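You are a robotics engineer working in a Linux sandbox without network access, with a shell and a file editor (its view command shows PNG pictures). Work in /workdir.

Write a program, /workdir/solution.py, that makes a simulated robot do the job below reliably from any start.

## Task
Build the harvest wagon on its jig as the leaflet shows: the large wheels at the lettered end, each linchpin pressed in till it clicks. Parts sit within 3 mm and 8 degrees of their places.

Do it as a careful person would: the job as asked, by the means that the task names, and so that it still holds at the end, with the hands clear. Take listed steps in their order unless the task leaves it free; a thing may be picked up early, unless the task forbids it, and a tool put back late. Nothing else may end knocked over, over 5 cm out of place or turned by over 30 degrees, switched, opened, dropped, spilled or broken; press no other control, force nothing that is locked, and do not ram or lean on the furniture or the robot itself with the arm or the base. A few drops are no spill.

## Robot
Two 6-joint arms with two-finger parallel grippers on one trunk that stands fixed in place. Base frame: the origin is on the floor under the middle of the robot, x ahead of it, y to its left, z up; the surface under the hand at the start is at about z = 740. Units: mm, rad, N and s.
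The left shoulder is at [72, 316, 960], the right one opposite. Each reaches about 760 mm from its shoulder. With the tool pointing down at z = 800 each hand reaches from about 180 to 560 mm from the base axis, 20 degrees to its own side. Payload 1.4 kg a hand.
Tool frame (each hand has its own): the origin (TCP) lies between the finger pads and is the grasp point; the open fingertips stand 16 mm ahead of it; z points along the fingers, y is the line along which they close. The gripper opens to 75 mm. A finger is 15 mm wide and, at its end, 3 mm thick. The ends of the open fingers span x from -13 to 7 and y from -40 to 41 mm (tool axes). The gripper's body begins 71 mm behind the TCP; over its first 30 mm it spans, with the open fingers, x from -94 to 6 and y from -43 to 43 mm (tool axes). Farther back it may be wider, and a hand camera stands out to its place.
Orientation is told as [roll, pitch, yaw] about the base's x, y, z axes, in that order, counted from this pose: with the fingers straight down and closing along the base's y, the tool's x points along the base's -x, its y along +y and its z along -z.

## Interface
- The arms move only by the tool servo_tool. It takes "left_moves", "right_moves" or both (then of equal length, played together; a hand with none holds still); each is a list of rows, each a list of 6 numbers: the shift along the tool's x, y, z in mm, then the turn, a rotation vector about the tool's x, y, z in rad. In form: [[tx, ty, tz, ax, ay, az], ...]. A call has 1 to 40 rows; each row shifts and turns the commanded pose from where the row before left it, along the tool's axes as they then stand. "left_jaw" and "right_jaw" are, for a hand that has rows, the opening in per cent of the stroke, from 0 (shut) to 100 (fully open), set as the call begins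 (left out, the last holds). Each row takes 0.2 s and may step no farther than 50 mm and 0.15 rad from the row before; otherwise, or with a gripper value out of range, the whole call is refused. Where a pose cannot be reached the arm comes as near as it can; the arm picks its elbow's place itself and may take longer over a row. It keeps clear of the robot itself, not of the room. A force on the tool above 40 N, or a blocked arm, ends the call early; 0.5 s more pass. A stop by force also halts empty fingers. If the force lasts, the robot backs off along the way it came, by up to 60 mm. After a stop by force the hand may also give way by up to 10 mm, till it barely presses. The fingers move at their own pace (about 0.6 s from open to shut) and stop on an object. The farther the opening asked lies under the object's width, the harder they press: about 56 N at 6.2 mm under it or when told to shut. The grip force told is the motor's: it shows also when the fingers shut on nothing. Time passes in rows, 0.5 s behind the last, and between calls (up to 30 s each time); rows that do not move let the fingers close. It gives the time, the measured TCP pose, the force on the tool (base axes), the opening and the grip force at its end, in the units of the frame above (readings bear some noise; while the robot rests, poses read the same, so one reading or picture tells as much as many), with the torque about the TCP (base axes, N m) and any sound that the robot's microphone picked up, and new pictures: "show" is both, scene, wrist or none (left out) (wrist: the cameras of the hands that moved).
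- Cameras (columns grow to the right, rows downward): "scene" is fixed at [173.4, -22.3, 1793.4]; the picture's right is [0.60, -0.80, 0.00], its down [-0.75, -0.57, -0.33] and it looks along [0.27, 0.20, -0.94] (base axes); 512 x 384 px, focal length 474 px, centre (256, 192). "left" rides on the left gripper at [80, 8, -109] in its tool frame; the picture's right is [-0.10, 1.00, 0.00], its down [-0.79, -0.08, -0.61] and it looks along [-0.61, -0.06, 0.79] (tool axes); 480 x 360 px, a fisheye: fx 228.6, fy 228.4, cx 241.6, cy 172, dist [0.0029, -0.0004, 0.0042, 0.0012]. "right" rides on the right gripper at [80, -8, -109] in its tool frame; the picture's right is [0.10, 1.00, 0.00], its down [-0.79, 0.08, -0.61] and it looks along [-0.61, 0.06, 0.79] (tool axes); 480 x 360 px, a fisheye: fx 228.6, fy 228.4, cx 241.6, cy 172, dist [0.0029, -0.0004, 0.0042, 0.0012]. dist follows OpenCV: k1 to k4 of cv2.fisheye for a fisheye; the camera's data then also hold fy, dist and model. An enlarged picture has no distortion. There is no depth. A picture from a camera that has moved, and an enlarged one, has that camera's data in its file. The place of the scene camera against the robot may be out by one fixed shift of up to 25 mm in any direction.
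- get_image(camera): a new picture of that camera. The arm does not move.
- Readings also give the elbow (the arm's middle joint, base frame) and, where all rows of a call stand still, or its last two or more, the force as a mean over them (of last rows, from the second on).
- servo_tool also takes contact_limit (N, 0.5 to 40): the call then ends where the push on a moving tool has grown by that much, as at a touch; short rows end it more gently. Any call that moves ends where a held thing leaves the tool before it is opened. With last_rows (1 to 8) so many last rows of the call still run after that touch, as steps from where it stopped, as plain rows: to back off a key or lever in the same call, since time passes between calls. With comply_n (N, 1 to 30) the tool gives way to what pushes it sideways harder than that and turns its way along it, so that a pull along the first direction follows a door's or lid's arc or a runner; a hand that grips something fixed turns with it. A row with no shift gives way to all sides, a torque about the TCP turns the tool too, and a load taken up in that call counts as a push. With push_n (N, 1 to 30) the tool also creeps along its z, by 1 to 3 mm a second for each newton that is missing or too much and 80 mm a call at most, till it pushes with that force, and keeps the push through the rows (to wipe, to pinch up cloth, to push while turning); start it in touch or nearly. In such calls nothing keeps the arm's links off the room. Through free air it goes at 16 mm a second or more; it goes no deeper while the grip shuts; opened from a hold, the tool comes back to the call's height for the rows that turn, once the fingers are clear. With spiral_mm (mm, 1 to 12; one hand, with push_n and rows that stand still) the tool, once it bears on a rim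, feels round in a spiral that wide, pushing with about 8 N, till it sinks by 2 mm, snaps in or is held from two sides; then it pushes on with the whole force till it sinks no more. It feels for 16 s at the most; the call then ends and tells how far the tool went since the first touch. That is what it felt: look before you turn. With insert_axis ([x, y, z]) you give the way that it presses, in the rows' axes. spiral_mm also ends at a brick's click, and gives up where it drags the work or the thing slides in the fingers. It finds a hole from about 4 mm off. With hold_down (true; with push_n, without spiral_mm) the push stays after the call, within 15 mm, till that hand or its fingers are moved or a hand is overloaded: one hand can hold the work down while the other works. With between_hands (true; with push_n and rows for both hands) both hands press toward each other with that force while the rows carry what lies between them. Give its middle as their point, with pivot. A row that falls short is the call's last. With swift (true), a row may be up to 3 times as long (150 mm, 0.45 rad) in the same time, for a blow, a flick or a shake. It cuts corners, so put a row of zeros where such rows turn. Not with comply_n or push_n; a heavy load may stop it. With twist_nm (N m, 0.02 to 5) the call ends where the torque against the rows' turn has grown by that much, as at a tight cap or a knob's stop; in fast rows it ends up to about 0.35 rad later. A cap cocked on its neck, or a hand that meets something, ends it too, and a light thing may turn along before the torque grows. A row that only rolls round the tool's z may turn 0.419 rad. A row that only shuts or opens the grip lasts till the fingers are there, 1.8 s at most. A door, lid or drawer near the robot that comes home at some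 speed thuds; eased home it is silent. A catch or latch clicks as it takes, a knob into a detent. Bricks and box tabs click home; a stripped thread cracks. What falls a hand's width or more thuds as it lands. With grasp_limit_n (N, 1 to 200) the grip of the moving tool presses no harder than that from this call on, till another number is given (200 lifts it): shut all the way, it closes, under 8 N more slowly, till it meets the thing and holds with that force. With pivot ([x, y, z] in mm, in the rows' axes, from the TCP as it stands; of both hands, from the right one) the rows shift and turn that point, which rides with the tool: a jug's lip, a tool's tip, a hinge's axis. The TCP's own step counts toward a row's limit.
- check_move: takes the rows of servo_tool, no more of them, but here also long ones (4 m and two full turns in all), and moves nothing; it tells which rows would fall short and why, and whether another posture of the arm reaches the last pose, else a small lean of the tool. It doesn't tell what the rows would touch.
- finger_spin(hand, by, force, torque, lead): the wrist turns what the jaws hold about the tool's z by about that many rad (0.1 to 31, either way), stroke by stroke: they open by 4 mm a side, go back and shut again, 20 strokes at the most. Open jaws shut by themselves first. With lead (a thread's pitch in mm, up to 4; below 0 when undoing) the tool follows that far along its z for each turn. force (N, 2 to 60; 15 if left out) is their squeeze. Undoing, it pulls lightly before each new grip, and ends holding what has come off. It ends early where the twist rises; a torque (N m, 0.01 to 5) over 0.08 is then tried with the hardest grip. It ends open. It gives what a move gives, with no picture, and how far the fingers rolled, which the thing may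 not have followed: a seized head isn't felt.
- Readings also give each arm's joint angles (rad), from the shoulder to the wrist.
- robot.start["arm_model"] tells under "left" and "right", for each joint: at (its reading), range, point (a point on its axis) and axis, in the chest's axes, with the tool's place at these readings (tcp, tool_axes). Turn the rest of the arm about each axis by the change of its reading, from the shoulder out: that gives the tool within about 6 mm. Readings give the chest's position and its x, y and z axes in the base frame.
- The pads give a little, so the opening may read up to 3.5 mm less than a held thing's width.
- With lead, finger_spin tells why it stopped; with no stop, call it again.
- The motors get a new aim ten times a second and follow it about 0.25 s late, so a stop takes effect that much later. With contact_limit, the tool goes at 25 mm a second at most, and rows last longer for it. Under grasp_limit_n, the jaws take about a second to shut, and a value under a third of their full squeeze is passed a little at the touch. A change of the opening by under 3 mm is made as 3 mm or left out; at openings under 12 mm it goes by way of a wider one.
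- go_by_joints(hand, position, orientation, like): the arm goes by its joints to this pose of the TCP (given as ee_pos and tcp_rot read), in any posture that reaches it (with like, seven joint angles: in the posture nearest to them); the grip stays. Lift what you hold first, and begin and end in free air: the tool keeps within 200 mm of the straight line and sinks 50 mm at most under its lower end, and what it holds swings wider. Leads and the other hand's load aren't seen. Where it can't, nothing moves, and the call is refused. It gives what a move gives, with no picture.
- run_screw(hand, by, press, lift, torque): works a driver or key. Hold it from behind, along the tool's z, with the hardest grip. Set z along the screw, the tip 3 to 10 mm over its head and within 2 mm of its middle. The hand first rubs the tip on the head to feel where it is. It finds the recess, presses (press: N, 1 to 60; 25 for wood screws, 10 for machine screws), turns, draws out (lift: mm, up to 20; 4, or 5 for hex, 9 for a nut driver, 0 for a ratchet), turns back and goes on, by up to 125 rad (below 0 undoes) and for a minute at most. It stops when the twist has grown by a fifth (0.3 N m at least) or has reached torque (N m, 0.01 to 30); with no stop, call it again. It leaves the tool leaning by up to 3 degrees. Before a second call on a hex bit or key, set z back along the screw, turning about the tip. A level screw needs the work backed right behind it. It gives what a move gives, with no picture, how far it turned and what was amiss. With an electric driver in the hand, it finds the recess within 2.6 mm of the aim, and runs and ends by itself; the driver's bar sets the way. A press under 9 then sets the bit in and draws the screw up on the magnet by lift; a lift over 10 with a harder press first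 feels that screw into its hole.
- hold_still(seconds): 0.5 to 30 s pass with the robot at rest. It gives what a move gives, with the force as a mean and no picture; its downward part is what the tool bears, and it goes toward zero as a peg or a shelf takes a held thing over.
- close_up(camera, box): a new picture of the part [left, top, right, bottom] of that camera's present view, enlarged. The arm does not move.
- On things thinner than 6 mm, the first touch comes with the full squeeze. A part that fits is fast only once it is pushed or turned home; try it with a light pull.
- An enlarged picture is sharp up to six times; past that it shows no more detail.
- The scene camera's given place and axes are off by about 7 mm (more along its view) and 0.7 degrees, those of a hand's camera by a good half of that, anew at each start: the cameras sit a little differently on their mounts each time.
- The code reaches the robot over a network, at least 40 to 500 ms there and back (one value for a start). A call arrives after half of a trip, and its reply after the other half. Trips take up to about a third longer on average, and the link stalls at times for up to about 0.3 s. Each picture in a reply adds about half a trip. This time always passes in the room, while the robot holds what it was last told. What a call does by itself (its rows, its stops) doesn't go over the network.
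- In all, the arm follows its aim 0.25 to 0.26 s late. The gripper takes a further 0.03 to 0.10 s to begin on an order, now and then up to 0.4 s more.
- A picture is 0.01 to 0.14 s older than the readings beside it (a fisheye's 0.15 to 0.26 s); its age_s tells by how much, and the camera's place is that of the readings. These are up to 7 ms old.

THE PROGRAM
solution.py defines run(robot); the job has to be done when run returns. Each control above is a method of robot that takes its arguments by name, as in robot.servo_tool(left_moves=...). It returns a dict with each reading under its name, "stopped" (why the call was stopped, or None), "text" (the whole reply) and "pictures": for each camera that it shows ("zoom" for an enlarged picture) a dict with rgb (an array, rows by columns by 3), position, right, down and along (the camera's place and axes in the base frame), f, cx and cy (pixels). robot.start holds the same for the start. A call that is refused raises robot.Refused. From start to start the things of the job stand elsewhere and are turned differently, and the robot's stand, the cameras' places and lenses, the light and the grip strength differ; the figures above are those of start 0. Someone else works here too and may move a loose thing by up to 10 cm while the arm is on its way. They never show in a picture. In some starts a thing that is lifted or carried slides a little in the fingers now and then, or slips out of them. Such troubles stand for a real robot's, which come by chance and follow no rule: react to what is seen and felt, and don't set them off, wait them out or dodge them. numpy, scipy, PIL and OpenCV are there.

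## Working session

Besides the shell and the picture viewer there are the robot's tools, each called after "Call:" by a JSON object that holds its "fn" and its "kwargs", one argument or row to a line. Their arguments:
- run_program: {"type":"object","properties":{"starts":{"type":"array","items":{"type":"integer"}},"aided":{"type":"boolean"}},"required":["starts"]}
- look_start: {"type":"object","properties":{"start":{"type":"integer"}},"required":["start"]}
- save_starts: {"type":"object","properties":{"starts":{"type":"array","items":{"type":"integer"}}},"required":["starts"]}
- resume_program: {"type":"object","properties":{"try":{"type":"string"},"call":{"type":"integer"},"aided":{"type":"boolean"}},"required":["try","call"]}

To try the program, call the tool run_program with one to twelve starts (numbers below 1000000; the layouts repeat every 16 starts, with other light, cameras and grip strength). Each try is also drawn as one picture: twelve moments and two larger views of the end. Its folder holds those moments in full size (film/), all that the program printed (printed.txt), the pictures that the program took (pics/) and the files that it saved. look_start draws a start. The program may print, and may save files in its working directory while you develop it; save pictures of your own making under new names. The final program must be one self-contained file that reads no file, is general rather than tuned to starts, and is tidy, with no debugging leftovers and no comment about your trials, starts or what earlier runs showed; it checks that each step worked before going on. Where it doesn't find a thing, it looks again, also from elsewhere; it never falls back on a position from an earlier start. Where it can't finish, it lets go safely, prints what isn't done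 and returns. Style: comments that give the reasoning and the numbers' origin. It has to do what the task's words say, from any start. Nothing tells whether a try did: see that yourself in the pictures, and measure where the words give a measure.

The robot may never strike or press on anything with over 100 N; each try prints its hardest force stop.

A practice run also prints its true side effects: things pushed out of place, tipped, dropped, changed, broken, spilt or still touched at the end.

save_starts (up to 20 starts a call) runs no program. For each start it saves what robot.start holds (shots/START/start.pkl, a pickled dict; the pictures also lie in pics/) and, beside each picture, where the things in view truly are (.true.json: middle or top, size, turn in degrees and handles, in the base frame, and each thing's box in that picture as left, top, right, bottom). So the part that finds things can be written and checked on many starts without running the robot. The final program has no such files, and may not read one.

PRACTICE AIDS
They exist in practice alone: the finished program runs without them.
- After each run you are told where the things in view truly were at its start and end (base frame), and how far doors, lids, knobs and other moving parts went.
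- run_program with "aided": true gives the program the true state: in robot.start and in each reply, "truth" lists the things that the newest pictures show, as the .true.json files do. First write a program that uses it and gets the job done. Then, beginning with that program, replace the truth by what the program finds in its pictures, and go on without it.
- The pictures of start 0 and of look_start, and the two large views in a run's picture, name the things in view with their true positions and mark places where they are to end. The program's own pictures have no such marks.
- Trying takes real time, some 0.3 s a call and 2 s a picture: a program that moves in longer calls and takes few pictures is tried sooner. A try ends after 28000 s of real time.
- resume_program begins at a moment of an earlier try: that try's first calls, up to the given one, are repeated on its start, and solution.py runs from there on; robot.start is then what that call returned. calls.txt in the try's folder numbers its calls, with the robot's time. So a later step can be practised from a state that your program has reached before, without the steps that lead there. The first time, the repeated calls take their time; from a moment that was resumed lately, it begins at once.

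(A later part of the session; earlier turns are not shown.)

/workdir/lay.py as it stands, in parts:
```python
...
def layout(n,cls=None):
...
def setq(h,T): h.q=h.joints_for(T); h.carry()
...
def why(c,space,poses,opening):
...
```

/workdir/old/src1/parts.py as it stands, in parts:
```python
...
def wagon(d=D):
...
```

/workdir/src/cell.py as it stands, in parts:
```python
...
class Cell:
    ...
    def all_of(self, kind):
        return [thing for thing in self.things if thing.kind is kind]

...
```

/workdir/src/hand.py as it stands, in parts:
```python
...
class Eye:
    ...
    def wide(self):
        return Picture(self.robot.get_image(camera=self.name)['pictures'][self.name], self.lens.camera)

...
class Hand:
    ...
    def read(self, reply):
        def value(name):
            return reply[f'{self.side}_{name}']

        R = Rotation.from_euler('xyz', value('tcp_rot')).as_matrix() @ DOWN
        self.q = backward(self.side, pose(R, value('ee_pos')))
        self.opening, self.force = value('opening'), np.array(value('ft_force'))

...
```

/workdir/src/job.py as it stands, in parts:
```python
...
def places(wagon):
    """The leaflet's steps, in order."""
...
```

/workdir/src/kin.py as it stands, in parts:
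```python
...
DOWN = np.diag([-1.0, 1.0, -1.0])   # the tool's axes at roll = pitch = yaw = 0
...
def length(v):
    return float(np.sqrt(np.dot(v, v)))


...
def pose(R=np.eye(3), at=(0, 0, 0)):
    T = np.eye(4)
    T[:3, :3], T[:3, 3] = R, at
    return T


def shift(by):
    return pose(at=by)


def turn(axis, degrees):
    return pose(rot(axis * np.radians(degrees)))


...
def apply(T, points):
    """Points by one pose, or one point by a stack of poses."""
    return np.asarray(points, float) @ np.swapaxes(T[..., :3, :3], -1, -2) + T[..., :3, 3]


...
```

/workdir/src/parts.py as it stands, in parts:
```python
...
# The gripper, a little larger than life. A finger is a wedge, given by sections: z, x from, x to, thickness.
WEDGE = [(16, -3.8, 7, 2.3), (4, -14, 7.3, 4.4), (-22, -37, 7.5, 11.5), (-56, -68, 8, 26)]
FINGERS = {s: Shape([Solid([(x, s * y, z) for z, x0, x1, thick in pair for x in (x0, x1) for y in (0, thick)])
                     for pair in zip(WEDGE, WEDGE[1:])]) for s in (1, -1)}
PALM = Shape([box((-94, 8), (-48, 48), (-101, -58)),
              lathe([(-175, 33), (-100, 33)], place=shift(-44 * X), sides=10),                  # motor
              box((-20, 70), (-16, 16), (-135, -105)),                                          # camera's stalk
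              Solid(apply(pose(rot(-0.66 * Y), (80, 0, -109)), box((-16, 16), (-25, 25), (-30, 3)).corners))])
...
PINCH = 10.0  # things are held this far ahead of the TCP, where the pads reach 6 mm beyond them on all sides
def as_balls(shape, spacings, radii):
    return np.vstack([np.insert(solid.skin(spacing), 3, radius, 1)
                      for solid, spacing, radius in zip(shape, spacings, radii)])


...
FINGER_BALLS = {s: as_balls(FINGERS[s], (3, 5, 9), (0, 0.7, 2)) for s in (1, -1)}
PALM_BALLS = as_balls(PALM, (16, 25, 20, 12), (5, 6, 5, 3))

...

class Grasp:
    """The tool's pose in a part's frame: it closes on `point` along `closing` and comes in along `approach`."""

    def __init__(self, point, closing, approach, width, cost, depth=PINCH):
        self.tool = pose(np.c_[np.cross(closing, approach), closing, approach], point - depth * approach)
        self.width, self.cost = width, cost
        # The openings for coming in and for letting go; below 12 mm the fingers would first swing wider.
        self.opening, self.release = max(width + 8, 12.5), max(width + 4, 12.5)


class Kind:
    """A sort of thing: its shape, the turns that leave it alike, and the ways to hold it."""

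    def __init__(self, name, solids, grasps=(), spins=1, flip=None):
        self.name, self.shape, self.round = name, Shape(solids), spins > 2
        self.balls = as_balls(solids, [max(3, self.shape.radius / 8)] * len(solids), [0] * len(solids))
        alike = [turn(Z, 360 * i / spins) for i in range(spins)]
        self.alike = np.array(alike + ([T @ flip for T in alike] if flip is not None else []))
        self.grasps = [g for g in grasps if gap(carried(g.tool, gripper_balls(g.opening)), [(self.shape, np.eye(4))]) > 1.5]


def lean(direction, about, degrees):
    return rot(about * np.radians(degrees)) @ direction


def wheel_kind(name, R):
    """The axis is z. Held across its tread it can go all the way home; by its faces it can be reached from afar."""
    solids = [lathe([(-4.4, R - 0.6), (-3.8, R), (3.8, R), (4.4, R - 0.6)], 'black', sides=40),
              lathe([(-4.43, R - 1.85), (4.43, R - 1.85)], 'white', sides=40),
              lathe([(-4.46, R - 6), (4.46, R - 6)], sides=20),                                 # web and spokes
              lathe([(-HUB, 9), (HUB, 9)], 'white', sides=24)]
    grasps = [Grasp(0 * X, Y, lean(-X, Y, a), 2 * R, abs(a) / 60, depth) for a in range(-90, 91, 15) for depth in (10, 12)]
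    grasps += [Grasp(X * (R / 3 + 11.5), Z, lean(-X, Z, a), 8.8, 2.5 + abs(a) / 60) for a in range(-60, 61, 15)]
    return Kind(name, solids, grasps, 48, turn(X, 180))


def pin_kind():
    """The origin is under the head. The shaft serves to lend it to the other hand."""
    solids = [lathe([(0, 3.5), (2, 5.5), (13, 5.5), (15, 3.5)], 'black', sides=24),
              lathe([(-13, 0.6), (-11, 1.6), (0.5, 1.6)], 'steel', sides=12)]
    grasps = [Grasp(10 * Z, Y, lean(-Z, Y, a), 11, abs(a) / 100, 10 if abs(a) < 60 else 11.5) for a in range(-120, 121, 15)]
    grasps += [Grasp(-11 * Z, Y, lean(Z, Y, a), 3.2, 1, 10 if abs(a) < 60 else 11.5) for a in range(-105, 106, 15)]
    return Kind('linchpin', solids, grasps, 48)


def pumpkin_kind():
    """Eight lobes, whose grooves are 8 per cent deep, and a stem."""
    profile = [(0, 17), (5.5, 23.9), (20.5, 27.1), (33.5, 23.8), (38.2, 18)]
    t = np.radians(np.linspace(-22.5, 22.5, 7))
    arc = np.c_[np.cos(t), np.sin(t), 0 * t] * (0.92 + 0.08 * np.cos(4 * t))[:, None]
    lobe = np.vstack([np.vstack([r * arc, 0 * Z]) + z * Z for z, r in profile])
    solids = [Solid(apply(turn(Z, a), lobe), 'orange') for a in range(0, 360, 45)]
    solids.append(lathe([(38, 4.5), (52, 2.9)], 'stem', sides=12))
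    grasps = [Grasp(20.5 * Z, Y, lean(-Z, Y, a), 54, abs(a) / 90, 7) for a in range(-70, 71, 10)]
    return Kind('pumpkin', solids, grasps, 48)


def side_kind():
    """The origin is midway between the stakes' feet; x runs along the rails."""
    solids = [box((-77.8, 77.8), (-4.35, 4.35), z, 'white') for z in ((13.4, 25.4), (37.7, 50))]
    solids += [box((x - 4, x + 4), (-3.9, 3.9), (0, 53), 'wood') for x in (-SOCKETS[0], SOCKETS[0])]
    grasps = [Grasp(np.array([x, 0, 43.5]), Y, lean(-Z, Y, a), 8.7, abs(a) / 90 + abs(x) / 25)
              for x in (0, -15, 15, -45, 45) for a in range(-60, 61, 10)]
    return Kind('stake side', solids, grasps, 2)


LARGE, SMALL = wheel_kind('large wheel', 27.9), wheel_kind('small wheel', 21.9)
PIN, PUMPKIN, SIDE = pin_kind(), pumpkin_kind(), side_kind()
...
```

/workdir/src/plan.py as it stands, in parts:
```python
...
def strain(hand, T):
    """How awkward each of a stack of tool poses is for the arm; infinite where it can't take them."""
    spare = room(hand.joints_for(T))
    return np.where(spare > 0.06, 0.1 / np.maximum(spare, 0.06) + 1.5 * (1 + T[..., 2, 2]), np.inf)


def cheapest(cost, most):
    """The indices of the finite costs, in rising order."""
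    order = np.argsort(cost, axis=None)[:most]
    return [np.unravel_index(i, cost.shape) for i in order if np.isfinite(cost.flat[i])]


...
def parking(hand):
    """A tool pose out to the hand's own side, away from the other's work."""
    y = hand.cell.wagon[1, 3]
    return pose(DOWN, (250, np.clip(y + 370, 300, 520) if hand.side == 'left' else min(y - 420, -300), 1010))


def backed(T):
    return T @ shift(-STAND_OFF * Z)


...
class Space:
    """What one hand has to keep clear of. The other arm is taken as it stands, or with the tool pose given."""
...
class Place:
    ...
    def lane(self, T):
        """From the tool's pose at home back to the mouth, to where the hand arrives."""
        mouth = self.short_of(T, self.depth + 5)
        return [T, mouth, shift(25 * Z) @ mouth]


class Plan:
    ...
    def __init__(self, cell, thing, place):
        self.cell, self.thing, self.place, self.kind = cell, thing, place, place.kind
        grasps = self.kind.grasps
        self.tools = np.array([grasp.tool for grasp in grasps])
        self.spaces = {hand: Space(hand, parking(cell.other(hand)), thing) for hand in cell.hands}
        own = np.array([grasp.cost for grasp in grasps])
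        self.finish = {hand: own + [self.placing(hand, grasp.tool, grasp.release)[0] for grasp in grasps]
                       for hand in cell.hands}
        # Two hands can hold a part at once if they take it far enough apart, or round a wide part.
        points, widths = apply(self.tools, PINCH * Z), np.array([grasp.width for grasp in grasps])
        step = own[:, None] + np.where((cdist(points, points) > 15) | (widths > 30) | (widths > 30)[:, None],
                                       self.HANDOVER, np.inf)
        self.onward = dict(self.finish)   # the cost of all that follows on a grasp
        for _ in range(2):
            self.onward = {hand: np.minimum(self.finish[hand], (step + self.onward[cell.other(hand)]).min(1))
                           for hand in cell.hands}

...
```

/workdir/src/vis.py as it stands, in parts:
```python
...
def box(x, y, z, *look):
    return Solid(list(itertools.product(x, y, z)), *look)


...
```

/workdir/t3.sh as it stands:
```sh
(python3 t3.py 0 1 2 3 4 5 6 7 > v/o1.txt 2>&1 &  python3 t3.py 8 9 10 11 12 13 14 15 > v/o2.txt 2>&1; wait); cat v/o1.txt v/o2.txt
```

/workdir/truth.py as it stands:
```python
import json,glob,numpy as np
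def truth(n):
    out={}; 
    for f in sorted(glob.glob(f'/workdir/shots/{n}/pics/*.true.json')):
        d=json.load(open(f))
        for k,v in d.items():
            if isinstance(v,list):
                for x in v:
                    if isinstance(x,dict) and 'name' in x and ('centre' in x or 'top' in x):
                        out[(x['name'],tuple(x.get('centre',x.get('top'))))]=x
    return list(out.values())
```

```bash
cd /workdir; python3 - <<'E'
s=open('src/parts.py').read()
s=s.replace("(-22, -37, 7.5, 11.5), (-56, -68, 8, 26)]","(-22, -37, 7.5, 11.5), (-66, -76, 8, 28)]")
s=s.replace("box((-94, 8), (-48, 48), (-101, -58))","box((-94, 7), (-44, 44), (-101, -68))")
s=s.replace("PALM_BALLS = as_balls(PALM, (16, 25, 20, 12), (5, 6, 5, 3))","PALM_BALLS = as_balls(PALM, (13, 25, 20, 10), (3, 6, 4, 2))")
open('src/parts.py','w').write(s)
E
cat > t6.py <<'E'
from lay import *
from collections import Counter
for a in sys.argv[1:]:
    n,k=map(int,a.split(':')); c=layout(n); PL=places(c.wagon)
    for h in c.hands: setq(h,parking(h))
    for pl in PL[:k+1]:
        free=[t for t in c.all_of(pl.kind) if not t.mounted]
        th=min(free,key=lambda t:length(t.centre-pl.pose[:3,3])) if free else None
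        if pl is not PL[k] and th: th.pose=pl.pose; th.mounted=True
    kind=pl.kind; tools=kind.alike[:,None]@np.array([g.tool for g in kind.grasps]); print(n,pl.name,[(t.kind.name,(t.centre-c.wagon[:3,3])[:2].round().tolist()) for t in c.things if not t.mounted and length(t.centre-pl.pose[:3,3])<170])
    for h in c.hands:
        cost=strain(h,pl.pose@tools); sp=Space(h,None,th); C=Counter()
        for i,g in cheapest(cost,600):
            T=pl.pose@tools[i,g]; o=kind.grasps[g].release
            C[why(c,sp,[T,backed(T)],o) or why(c,sp,pl.lane(T),o) or f'ok{kind.grasps[g].width:.0f}']+=1
        print('  ',h.side,dict(C.most_common(12)),[x for x in C.items() if x[0].startswith('ok')])
E
python3 t6.py 0:5 9:5 11:5 14:5 14:7
```

```text
0 front right wheel [('small wheel', [40.0, -141.0]), ('stake side', [-14.0, -199.0]), ('rack', [-13.0, -169.0])]
   left {'finger-wagon[0]@0': 132, 'palm-large wheel[0]@0': 95, 'palm-small wheel[0]@0': 66, 'finger-large wheel[0]@0': 21, 'ok44': 12, 'finger-small wheel[0]@0': 11, 'palm-stake side[1]@1': 8, 'palm-stake side[1]@0': 6, 'palm-stake side[0]@0': 6, 'finger-rack[0]@0': 4, 'link-large wheel[1]@0': 4, 'joint3@1': 2} [('ok44', 12)]
   right {'palm-stake side[0]@0': 253, 'palm-large wheel[0]@0': 104, 'finger-large wheel[0]@0': 30, 'finger-wagon[0]@0': 18, 'palm-stake side[1]@0': 8, 'finger-rack[0]@0': 2} []
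9 front right wheel [('small wheel', [19.0, -152.0]), ('rack', [-37.0, -174.0])]
   left {'palm-large wheel[0]@0': 127, 'finger-wagon[0]@0': 93, 'palm-small wheel[0]@0': 80, 'finger-large wheel[0]@0': 18, 'finger-small wheel[0]@0': 11, 'ok44': 6, 'joint3@1': 4, 'finger-rack[0]@0': 4, 'link-large wheel[1]@0': 4, 'palm-stake side[1]@1': 2, 'link-large wheel[0]@0': 2, 'palm-large wheel[1]@0': 1} [('ok44', 6)]
   right {'palm-large wheel[0]@0': 89, 'palm-stake side[0]@0': 65, 'finger-wagon[0]@0': 60, 'palm-stake side[1]@0': 40, 'finger-large wheel[0]@0': 25, 'finger-rack[0]@0': 19, 'palm-stake side[1]@1': 14, 'palm-rack[0]@0': 13, 'link-stake side[0]@0': 6, 'palm-stake side[3]@1': 2, 'link-stake side[1]@0': 2} []
11 front right wheel [('small wheel', [28.0, -214.0]), ('pumpkin', [165.0, -150.0])]
   left {'palm-large wheel[0]@0': 132, 'finger-wagon[0]@0': 108, 'palm-small wheel[0]@0': 50, 'finger-large wheel[0]@0': 26, 'ok44': 12, 'finger-small wheel[0]@0': 9, 'joint3@1': 6, 'link-large wheel[1]@0': 4, 'palm-rack[0]@1': 3, 'palm-rack[0]@0': 3, 'finger-linchpin[0]@1': 2, 'palm-linchpin[0]@0': 2} [('ok44', 12)]
   right {'palm-large wheel[0]@0': 115, 'link-stake side[0]@0': 110, 'finger-large wheel[0]@0': 38, 'palm-rack[0]@0': 37, 'link-stake side[1]@0': 30, 'finger-wagon[0]@0': 8, 'palm-stake side[0]@1': 5, 'palm-stake side[1]@1': 3, 'palm-rack[0]@1': 3, 'palm-linchpin[0]@0': 2, 'finger-linchpin[0]@1': 2} []
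14 front right wheel [('small wheel', [143.0, -200.0]), ('rack', [84.0, -209.0])]
   left {'palm-large wheel[0]@0': 169, 'finger-wagon[0]@0': 79, 'palm-small wheel[0]@0': 36, 'finger-large wheel[0]@0': 28, 'finger-small wheel[0]@0': 6, 'joint3@1': 4, 'ok44': 4, 'finger-rack[0]@0': 4, 'link-large wheel[1]@0': 3, 'link-large wheel[0]@0': 3, 'palm-stake side[1]@1': 2, 'finger-linchpin[0]@1': 2} [('ok44', 4)]
   right {'palm-large wheel[0]@0': 78, 'palm-stake side[0]@0': 43, 'finger-large wheel[0]@0': 32, 'palm-stake side[1]@0': 16, 'finger-rack[0]@0': 15, 'finger-wagon[0]@0': 2, 'finger-linchpin[0]@1': 2, 'palm-stake side[1]@1': 2} []
14 front right linchpin [('stake side', [73.0, -237.0]), ('rack', [84.0, -209.0])]
   left {'palm-large wheel[0]@0': 37, 'finger-small wheel[3]@0': 18, 'finger-small wheel[0]@0': 11, 'link-large wheel[0]@0': 4, 'palm-small wheel[0]@0': 3, 'link-large wheel[1]@0': 3, 'palm-large wheel[1]@0': 1, 'palm-large wheel[3]@0': 1} []
   right {'finger-small wheel[3]@0': 45, 'palm-large wheel[0]@0': 15, 'palm-stake side[0]@0': 1} []
```

```bash
cd /workdir; python3 - <<'E'
s=open('src/parts.py').read()
a=s.index('class Grasp:'); b=s.index('class Kind:')
s=s[:a]+'''class Grasp:
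    """A tool pose in a part's frame: the spot `pad` (x, z) of the pads closes on `point`, where it is `width` wide."""

    def __init__(self, point, attitude, width, cost, pad=(0, PINCH)):
        self.point, self.width, self.cost = np.array(point, float), width, cost
        self.tool = shift(point) @ attitude @ shift((-pad[0], 0, -pad[1]))
        # The openings for coming in and for letting go; below 12 mm the fingers would first swing wider.
        self.opening, self.release = max(width + 7, 12.5), max(width + 4, 12.5)


'''+s[b:]
a=s.index('def lean('); b=s.index('def wheel_kind')
s=s[:a]+'''def from_above(lean, roll=0):
    """The tool's attitude when it closes along y and comes down z, leaning about y and rolled about x (degrees)."""
    return turn(X, roll) @ turn(Y, lean) @ pose(DOWN)


'''+s[b:]
a=s.index("    grasps = [Grasp(0 * X"); b=s.index("    return Kind(name, solids, grasps, 48, turn")
s=s[:a]+'''    grasps = [Grasp(0 * X, from_above(90 + a), 2 * R, abs(a) / 60 + (z - 10) / 10, (0, z))
              for a in range(-90, 91, 15) for z in (10, 12.5)]
    grasps += [Grasp((R - 5) * X, turn(X, 90) @ from_above(90 + a), 8.8, 1 + abs(a) / 60, (0, 11)) for a in range(-60, 61, 15)]
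'''+s[b:]
a=s.index("    grasps = [Grasp(10 * Z"); b=s.index("    return Kind('linchpin'")
s=s[:a]+'''    grasps = [Grasp(z * Z, from_above(a), width, cost + abs(a) / 150, (1.5, 13))
              for z, width, cost, leans in ((7.5, 11, 0, range(-135, 136, 15)), (11, 11, 0.2, range(-135, 136, 15)),
                                            (-9, 3.2, 0, range(60, 301, 15))) for a in (np.array(leans) + 180) % 360 - 180]
'''+s[b:]
s=s.replace("    grasps = [Grasp(20.5 * Z, Y, lean(-Z, Y, a), 54, abs(a) / 90, 7) for a in range(-70, 71, 10)]",
"""    grasps = [Grasp((20.5 + abs(roll) / 10) * Z, from_above(a, roll), 54, abs(a) / 90 + abs(roll) / 20, (0, 8 + abs(roll) / 10))
              for a in range(-60, 61, 10) for roll in (0, -15, 15, -30, 30)]""")
s=s.replace("Grasp(np.array([x, 0, 43.5]), Y, lean(-Z, Y, a), 8.7,","Grasp((x, 0, 43.5), from_above(a), 8.7,")
open('src/parts.py','w').write(s)
s=open('src/plan.py').read()
s=s.replace("points, widths = apply(self.tools, PINCH * Z), np.array([grasp.width for grasp in grasps])","points, widths = (np.array([getattr(grasp, key) for grasp in grasps]) for key in ('point', 'width'))")
open('src/plan.py','w').write(s)
E
python3 - <<'E'
from dev import *
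for k in (LARGE,SMALL,PIN,PUMPKIN,SIDE): print(k.name,len(k.grasps))
print(LARGE.grasps[-5].tool, LARGE.grasps[12].tool)
E
sh t3.sh
```

```text
large wheel 35
small wheel 31
linchpin 53
pumpkin 39
stake side 42
[[-0.   0.  -1.  33.9]
 [-1.   0.   0.  -0. ]
 [ 0.   1.  -0.   0. ]
 [ 0.   0.   0.   1. ]] [[-0.  0. -1. 10.]
 [ 0.  1.  0.  0.]
 [ 1.  0. -0.  0.]
 [ 0.  0.  0.  1.]]
0 rlw:L7w56=0 rrw:L7w56=7 rll:L30w11=60 rrl:R15w3>(34,42)=0 flw:L8w44=0 frw:R30w44>(62,49)>(47,48)>(34,45)>(47,48)FAIL loop fll:L15w11>(47,73)>(47,73)=45 frl:L0w11=0 p:R40w54=40 lss:L20w9=20 rss:L10w9=10 20
1 rlw:L0w56=0 rrw:L7w56=7 rll:L30w11=60 rrl:L15w11>(47,25)>(47,32)=15 flw:L30w9>(47,29)>(60,74)=17 frw:L8w44=15 fll:R30w3>(47,44)=30 frl:R8w3>(47,34)=15 p:L30w54=30 lss:L20w9=20 rss:L10w9=10 19
2 rlw:L7w56=0 rrw:L7w56=7 rll:FAIL the linchpin rrl:FAIL the linchpin flw:L8w44=0 frw:L8w44=15 fll:R30w3>(47,44)=30 frl:FAIL the linchpin p:L20w54=20 lss:L10w9=10 rss:L0w9=0 20
3 rlw:L0w56=0 rrw:L7w56=7 rll:L15w11>(47,25)>(47,32)=15 rrl:R17w3>(34,42)=0 flw:L8w44=0 frw:L8w44=15 fll:L0w11=0 frl:L0w3>(34,39)=45 p:L20w54=20 lss:L10w9=10 rss:L10w9=10 16
4 rlw:L7w56=0 rrw:L7w56=0 rll:L0w11>(15,51)>(47,44)=15 rrl:R15w3>(34,57)=15 flw:L30w9>(47,29)>(60,74)=17 frw:L8w44=7 fll:L0w11=0 frl:R15w3>(34,57)=15 p:L20w54=20 lss:L20w9=20 rss:L10w9=10 17
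5 rlw:L0w56=0 rrw:L15w56=7 rll:L0w11>(30,32)>(60,46)=30 rrl:R15w3>(34,42)=0 flw:L0w44=7 frw:R38w9>(60,73)=30 fll:L30w11=60 frl:R17w3>(30,32)=30 p:FAIL the pumpkin  lss:L10w9=10 rss:L30w9=30 15
6 rlw:R15w56=15 rrw:R15w56=21 rll:FAIL the linchpin rrl:R15w3>(54,33)=15 flw:L17w44=17 frw:R0w44=7 fll:FAIL the linchpin frl:FAIL the linchpin p:R0w54=0 lss:L10w9=10 rss:R10w9=10 22
7 rlw:L7w56=0 rrw:L7w56=7 rll:L0w11=0 rrl:R7w3>(47,33)=15 flw:L8w44=0 frw:L8w44=15 fll:L15w11>(30,67)>(47,73)=30 frl:L15w11>(47,25)>(47,32)=15 p:L40w54=40 lss:L10w9=10 rss:L10w9=10 16
8 rlw:L0w56=0 rrw:L7w56=7 rll:FAIL the linchpin rrl:L30w11=60 flw:L8w44=15 frw:L17w44=27 fll:L15w11>(62,58)>(45,77)=45 p:FAIL the pumpkin  lss:L10w9=10 rss:L20w9=20 12
9 rlw:L0w56=22 rrw:L15w56=15 rll:L0w3>(67,53)=30 rrl:R0w3>(67,53)=30 flw:L8w44=0 frw:R8w44>(54,25)>(47,48)>(34,45)>(47,48)FAIL loop fll:R30w3>(47,44)=30 frl:R17w3>(30,32)=30 p:R30w54=30 lss:L10w9=10 rss:R20w9=20 21
10 rlw:L0w56=7 rrw:L7w56=7 rll:L15w11>(47,73)>(47,73)=45 rrl:FAIL the linchpin flw:L8w44=0 frw:L8w44=22 fll:R8w3>(62,73)=45 frl:R30w11=60 p:R30w54=30 lss:L10w9=10 rss:L10w9=10 20
11 rlw:L0w56=0 rrw:L15w56=7 rll:L0w11=0 rrl:L0w11=0 flw:L0w44=8 frw:R30w44>(67,42)>(47,48)>(47,29)>(47,48)FAIL loop fll:R30w3>(47,44)=30 frl:R15w3>(30,35)=30 p:L52w54=52 lss:L10w9=10 rss:L20w9=20 17
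12 rlw:L30w56=37 rrw:R15w56=27 rll:FAIL the linchpin rrl:R30w11=60 flw:L17w44=17 frw:R8w44=7 fll:R17w3>(34,42)=0 frl:L15w3>(60,61)=30 p:R0w54=0 lss:L10w9=10 rss:R10w9=10 20
13 rlw:L7w56=22 rrw:L15w56=7 rll:L0w11=0 rrl:R8w3>(62,73)=45 flw:L0w44=8 frw:R0w44>(54,29)>(62,58)=45 fll:R8w3>(62,73)=45 frl:L15w3>(60,61)=30 p:R30w54=30 lss:L10w9=10 rss:R10w9=10 21
14 rlw:L0w56=0 rrw:R45w56=47 rll:L15w11>(47,73)>(47,73)=45 rrl:R15w3>(47,73)=30 flw:L8w44=23 frw:FAIL the small wh fll:R30w3>(47,44)=30 p:L20w54=20 lss:L20w9=20 rss:L50w9=50 14
15 rlw:L0w56=0 rrw:L7w56=7 rll:L0w11>(75,87)>(47,58)=30 rrl:R15w3>(47,32)=15 flw:L8w44=0 frw:L8w44=15 fll:FAIL the linchpin frl:L30w3>(47,44)=30 p:L30w54=30 lss:L0w9=0 rss:L10w9=10 20
```

```bash
cd /workdir; ls; wc -l src/*.py
```

```text
ba.py
build.py
cv.py
dev.py
devtail.py
e_cal.py
e_prep.py
exp_head.py
lay.py
lm.py
mont.py
old
ov.py
pics
pk.py
runs
shots
solution.py
src
start0
t1.py
t2.py
t3.py
t3.sh
t4.py
t5.py
t6.py
truth.py
v
  238 src/cell.py
  205 src/hand.py
   75 src/job.py
  150 src/kin.py
  149 src/parts.py
  207 src/plan.py
  291 src/vis.py
 1315 total
```

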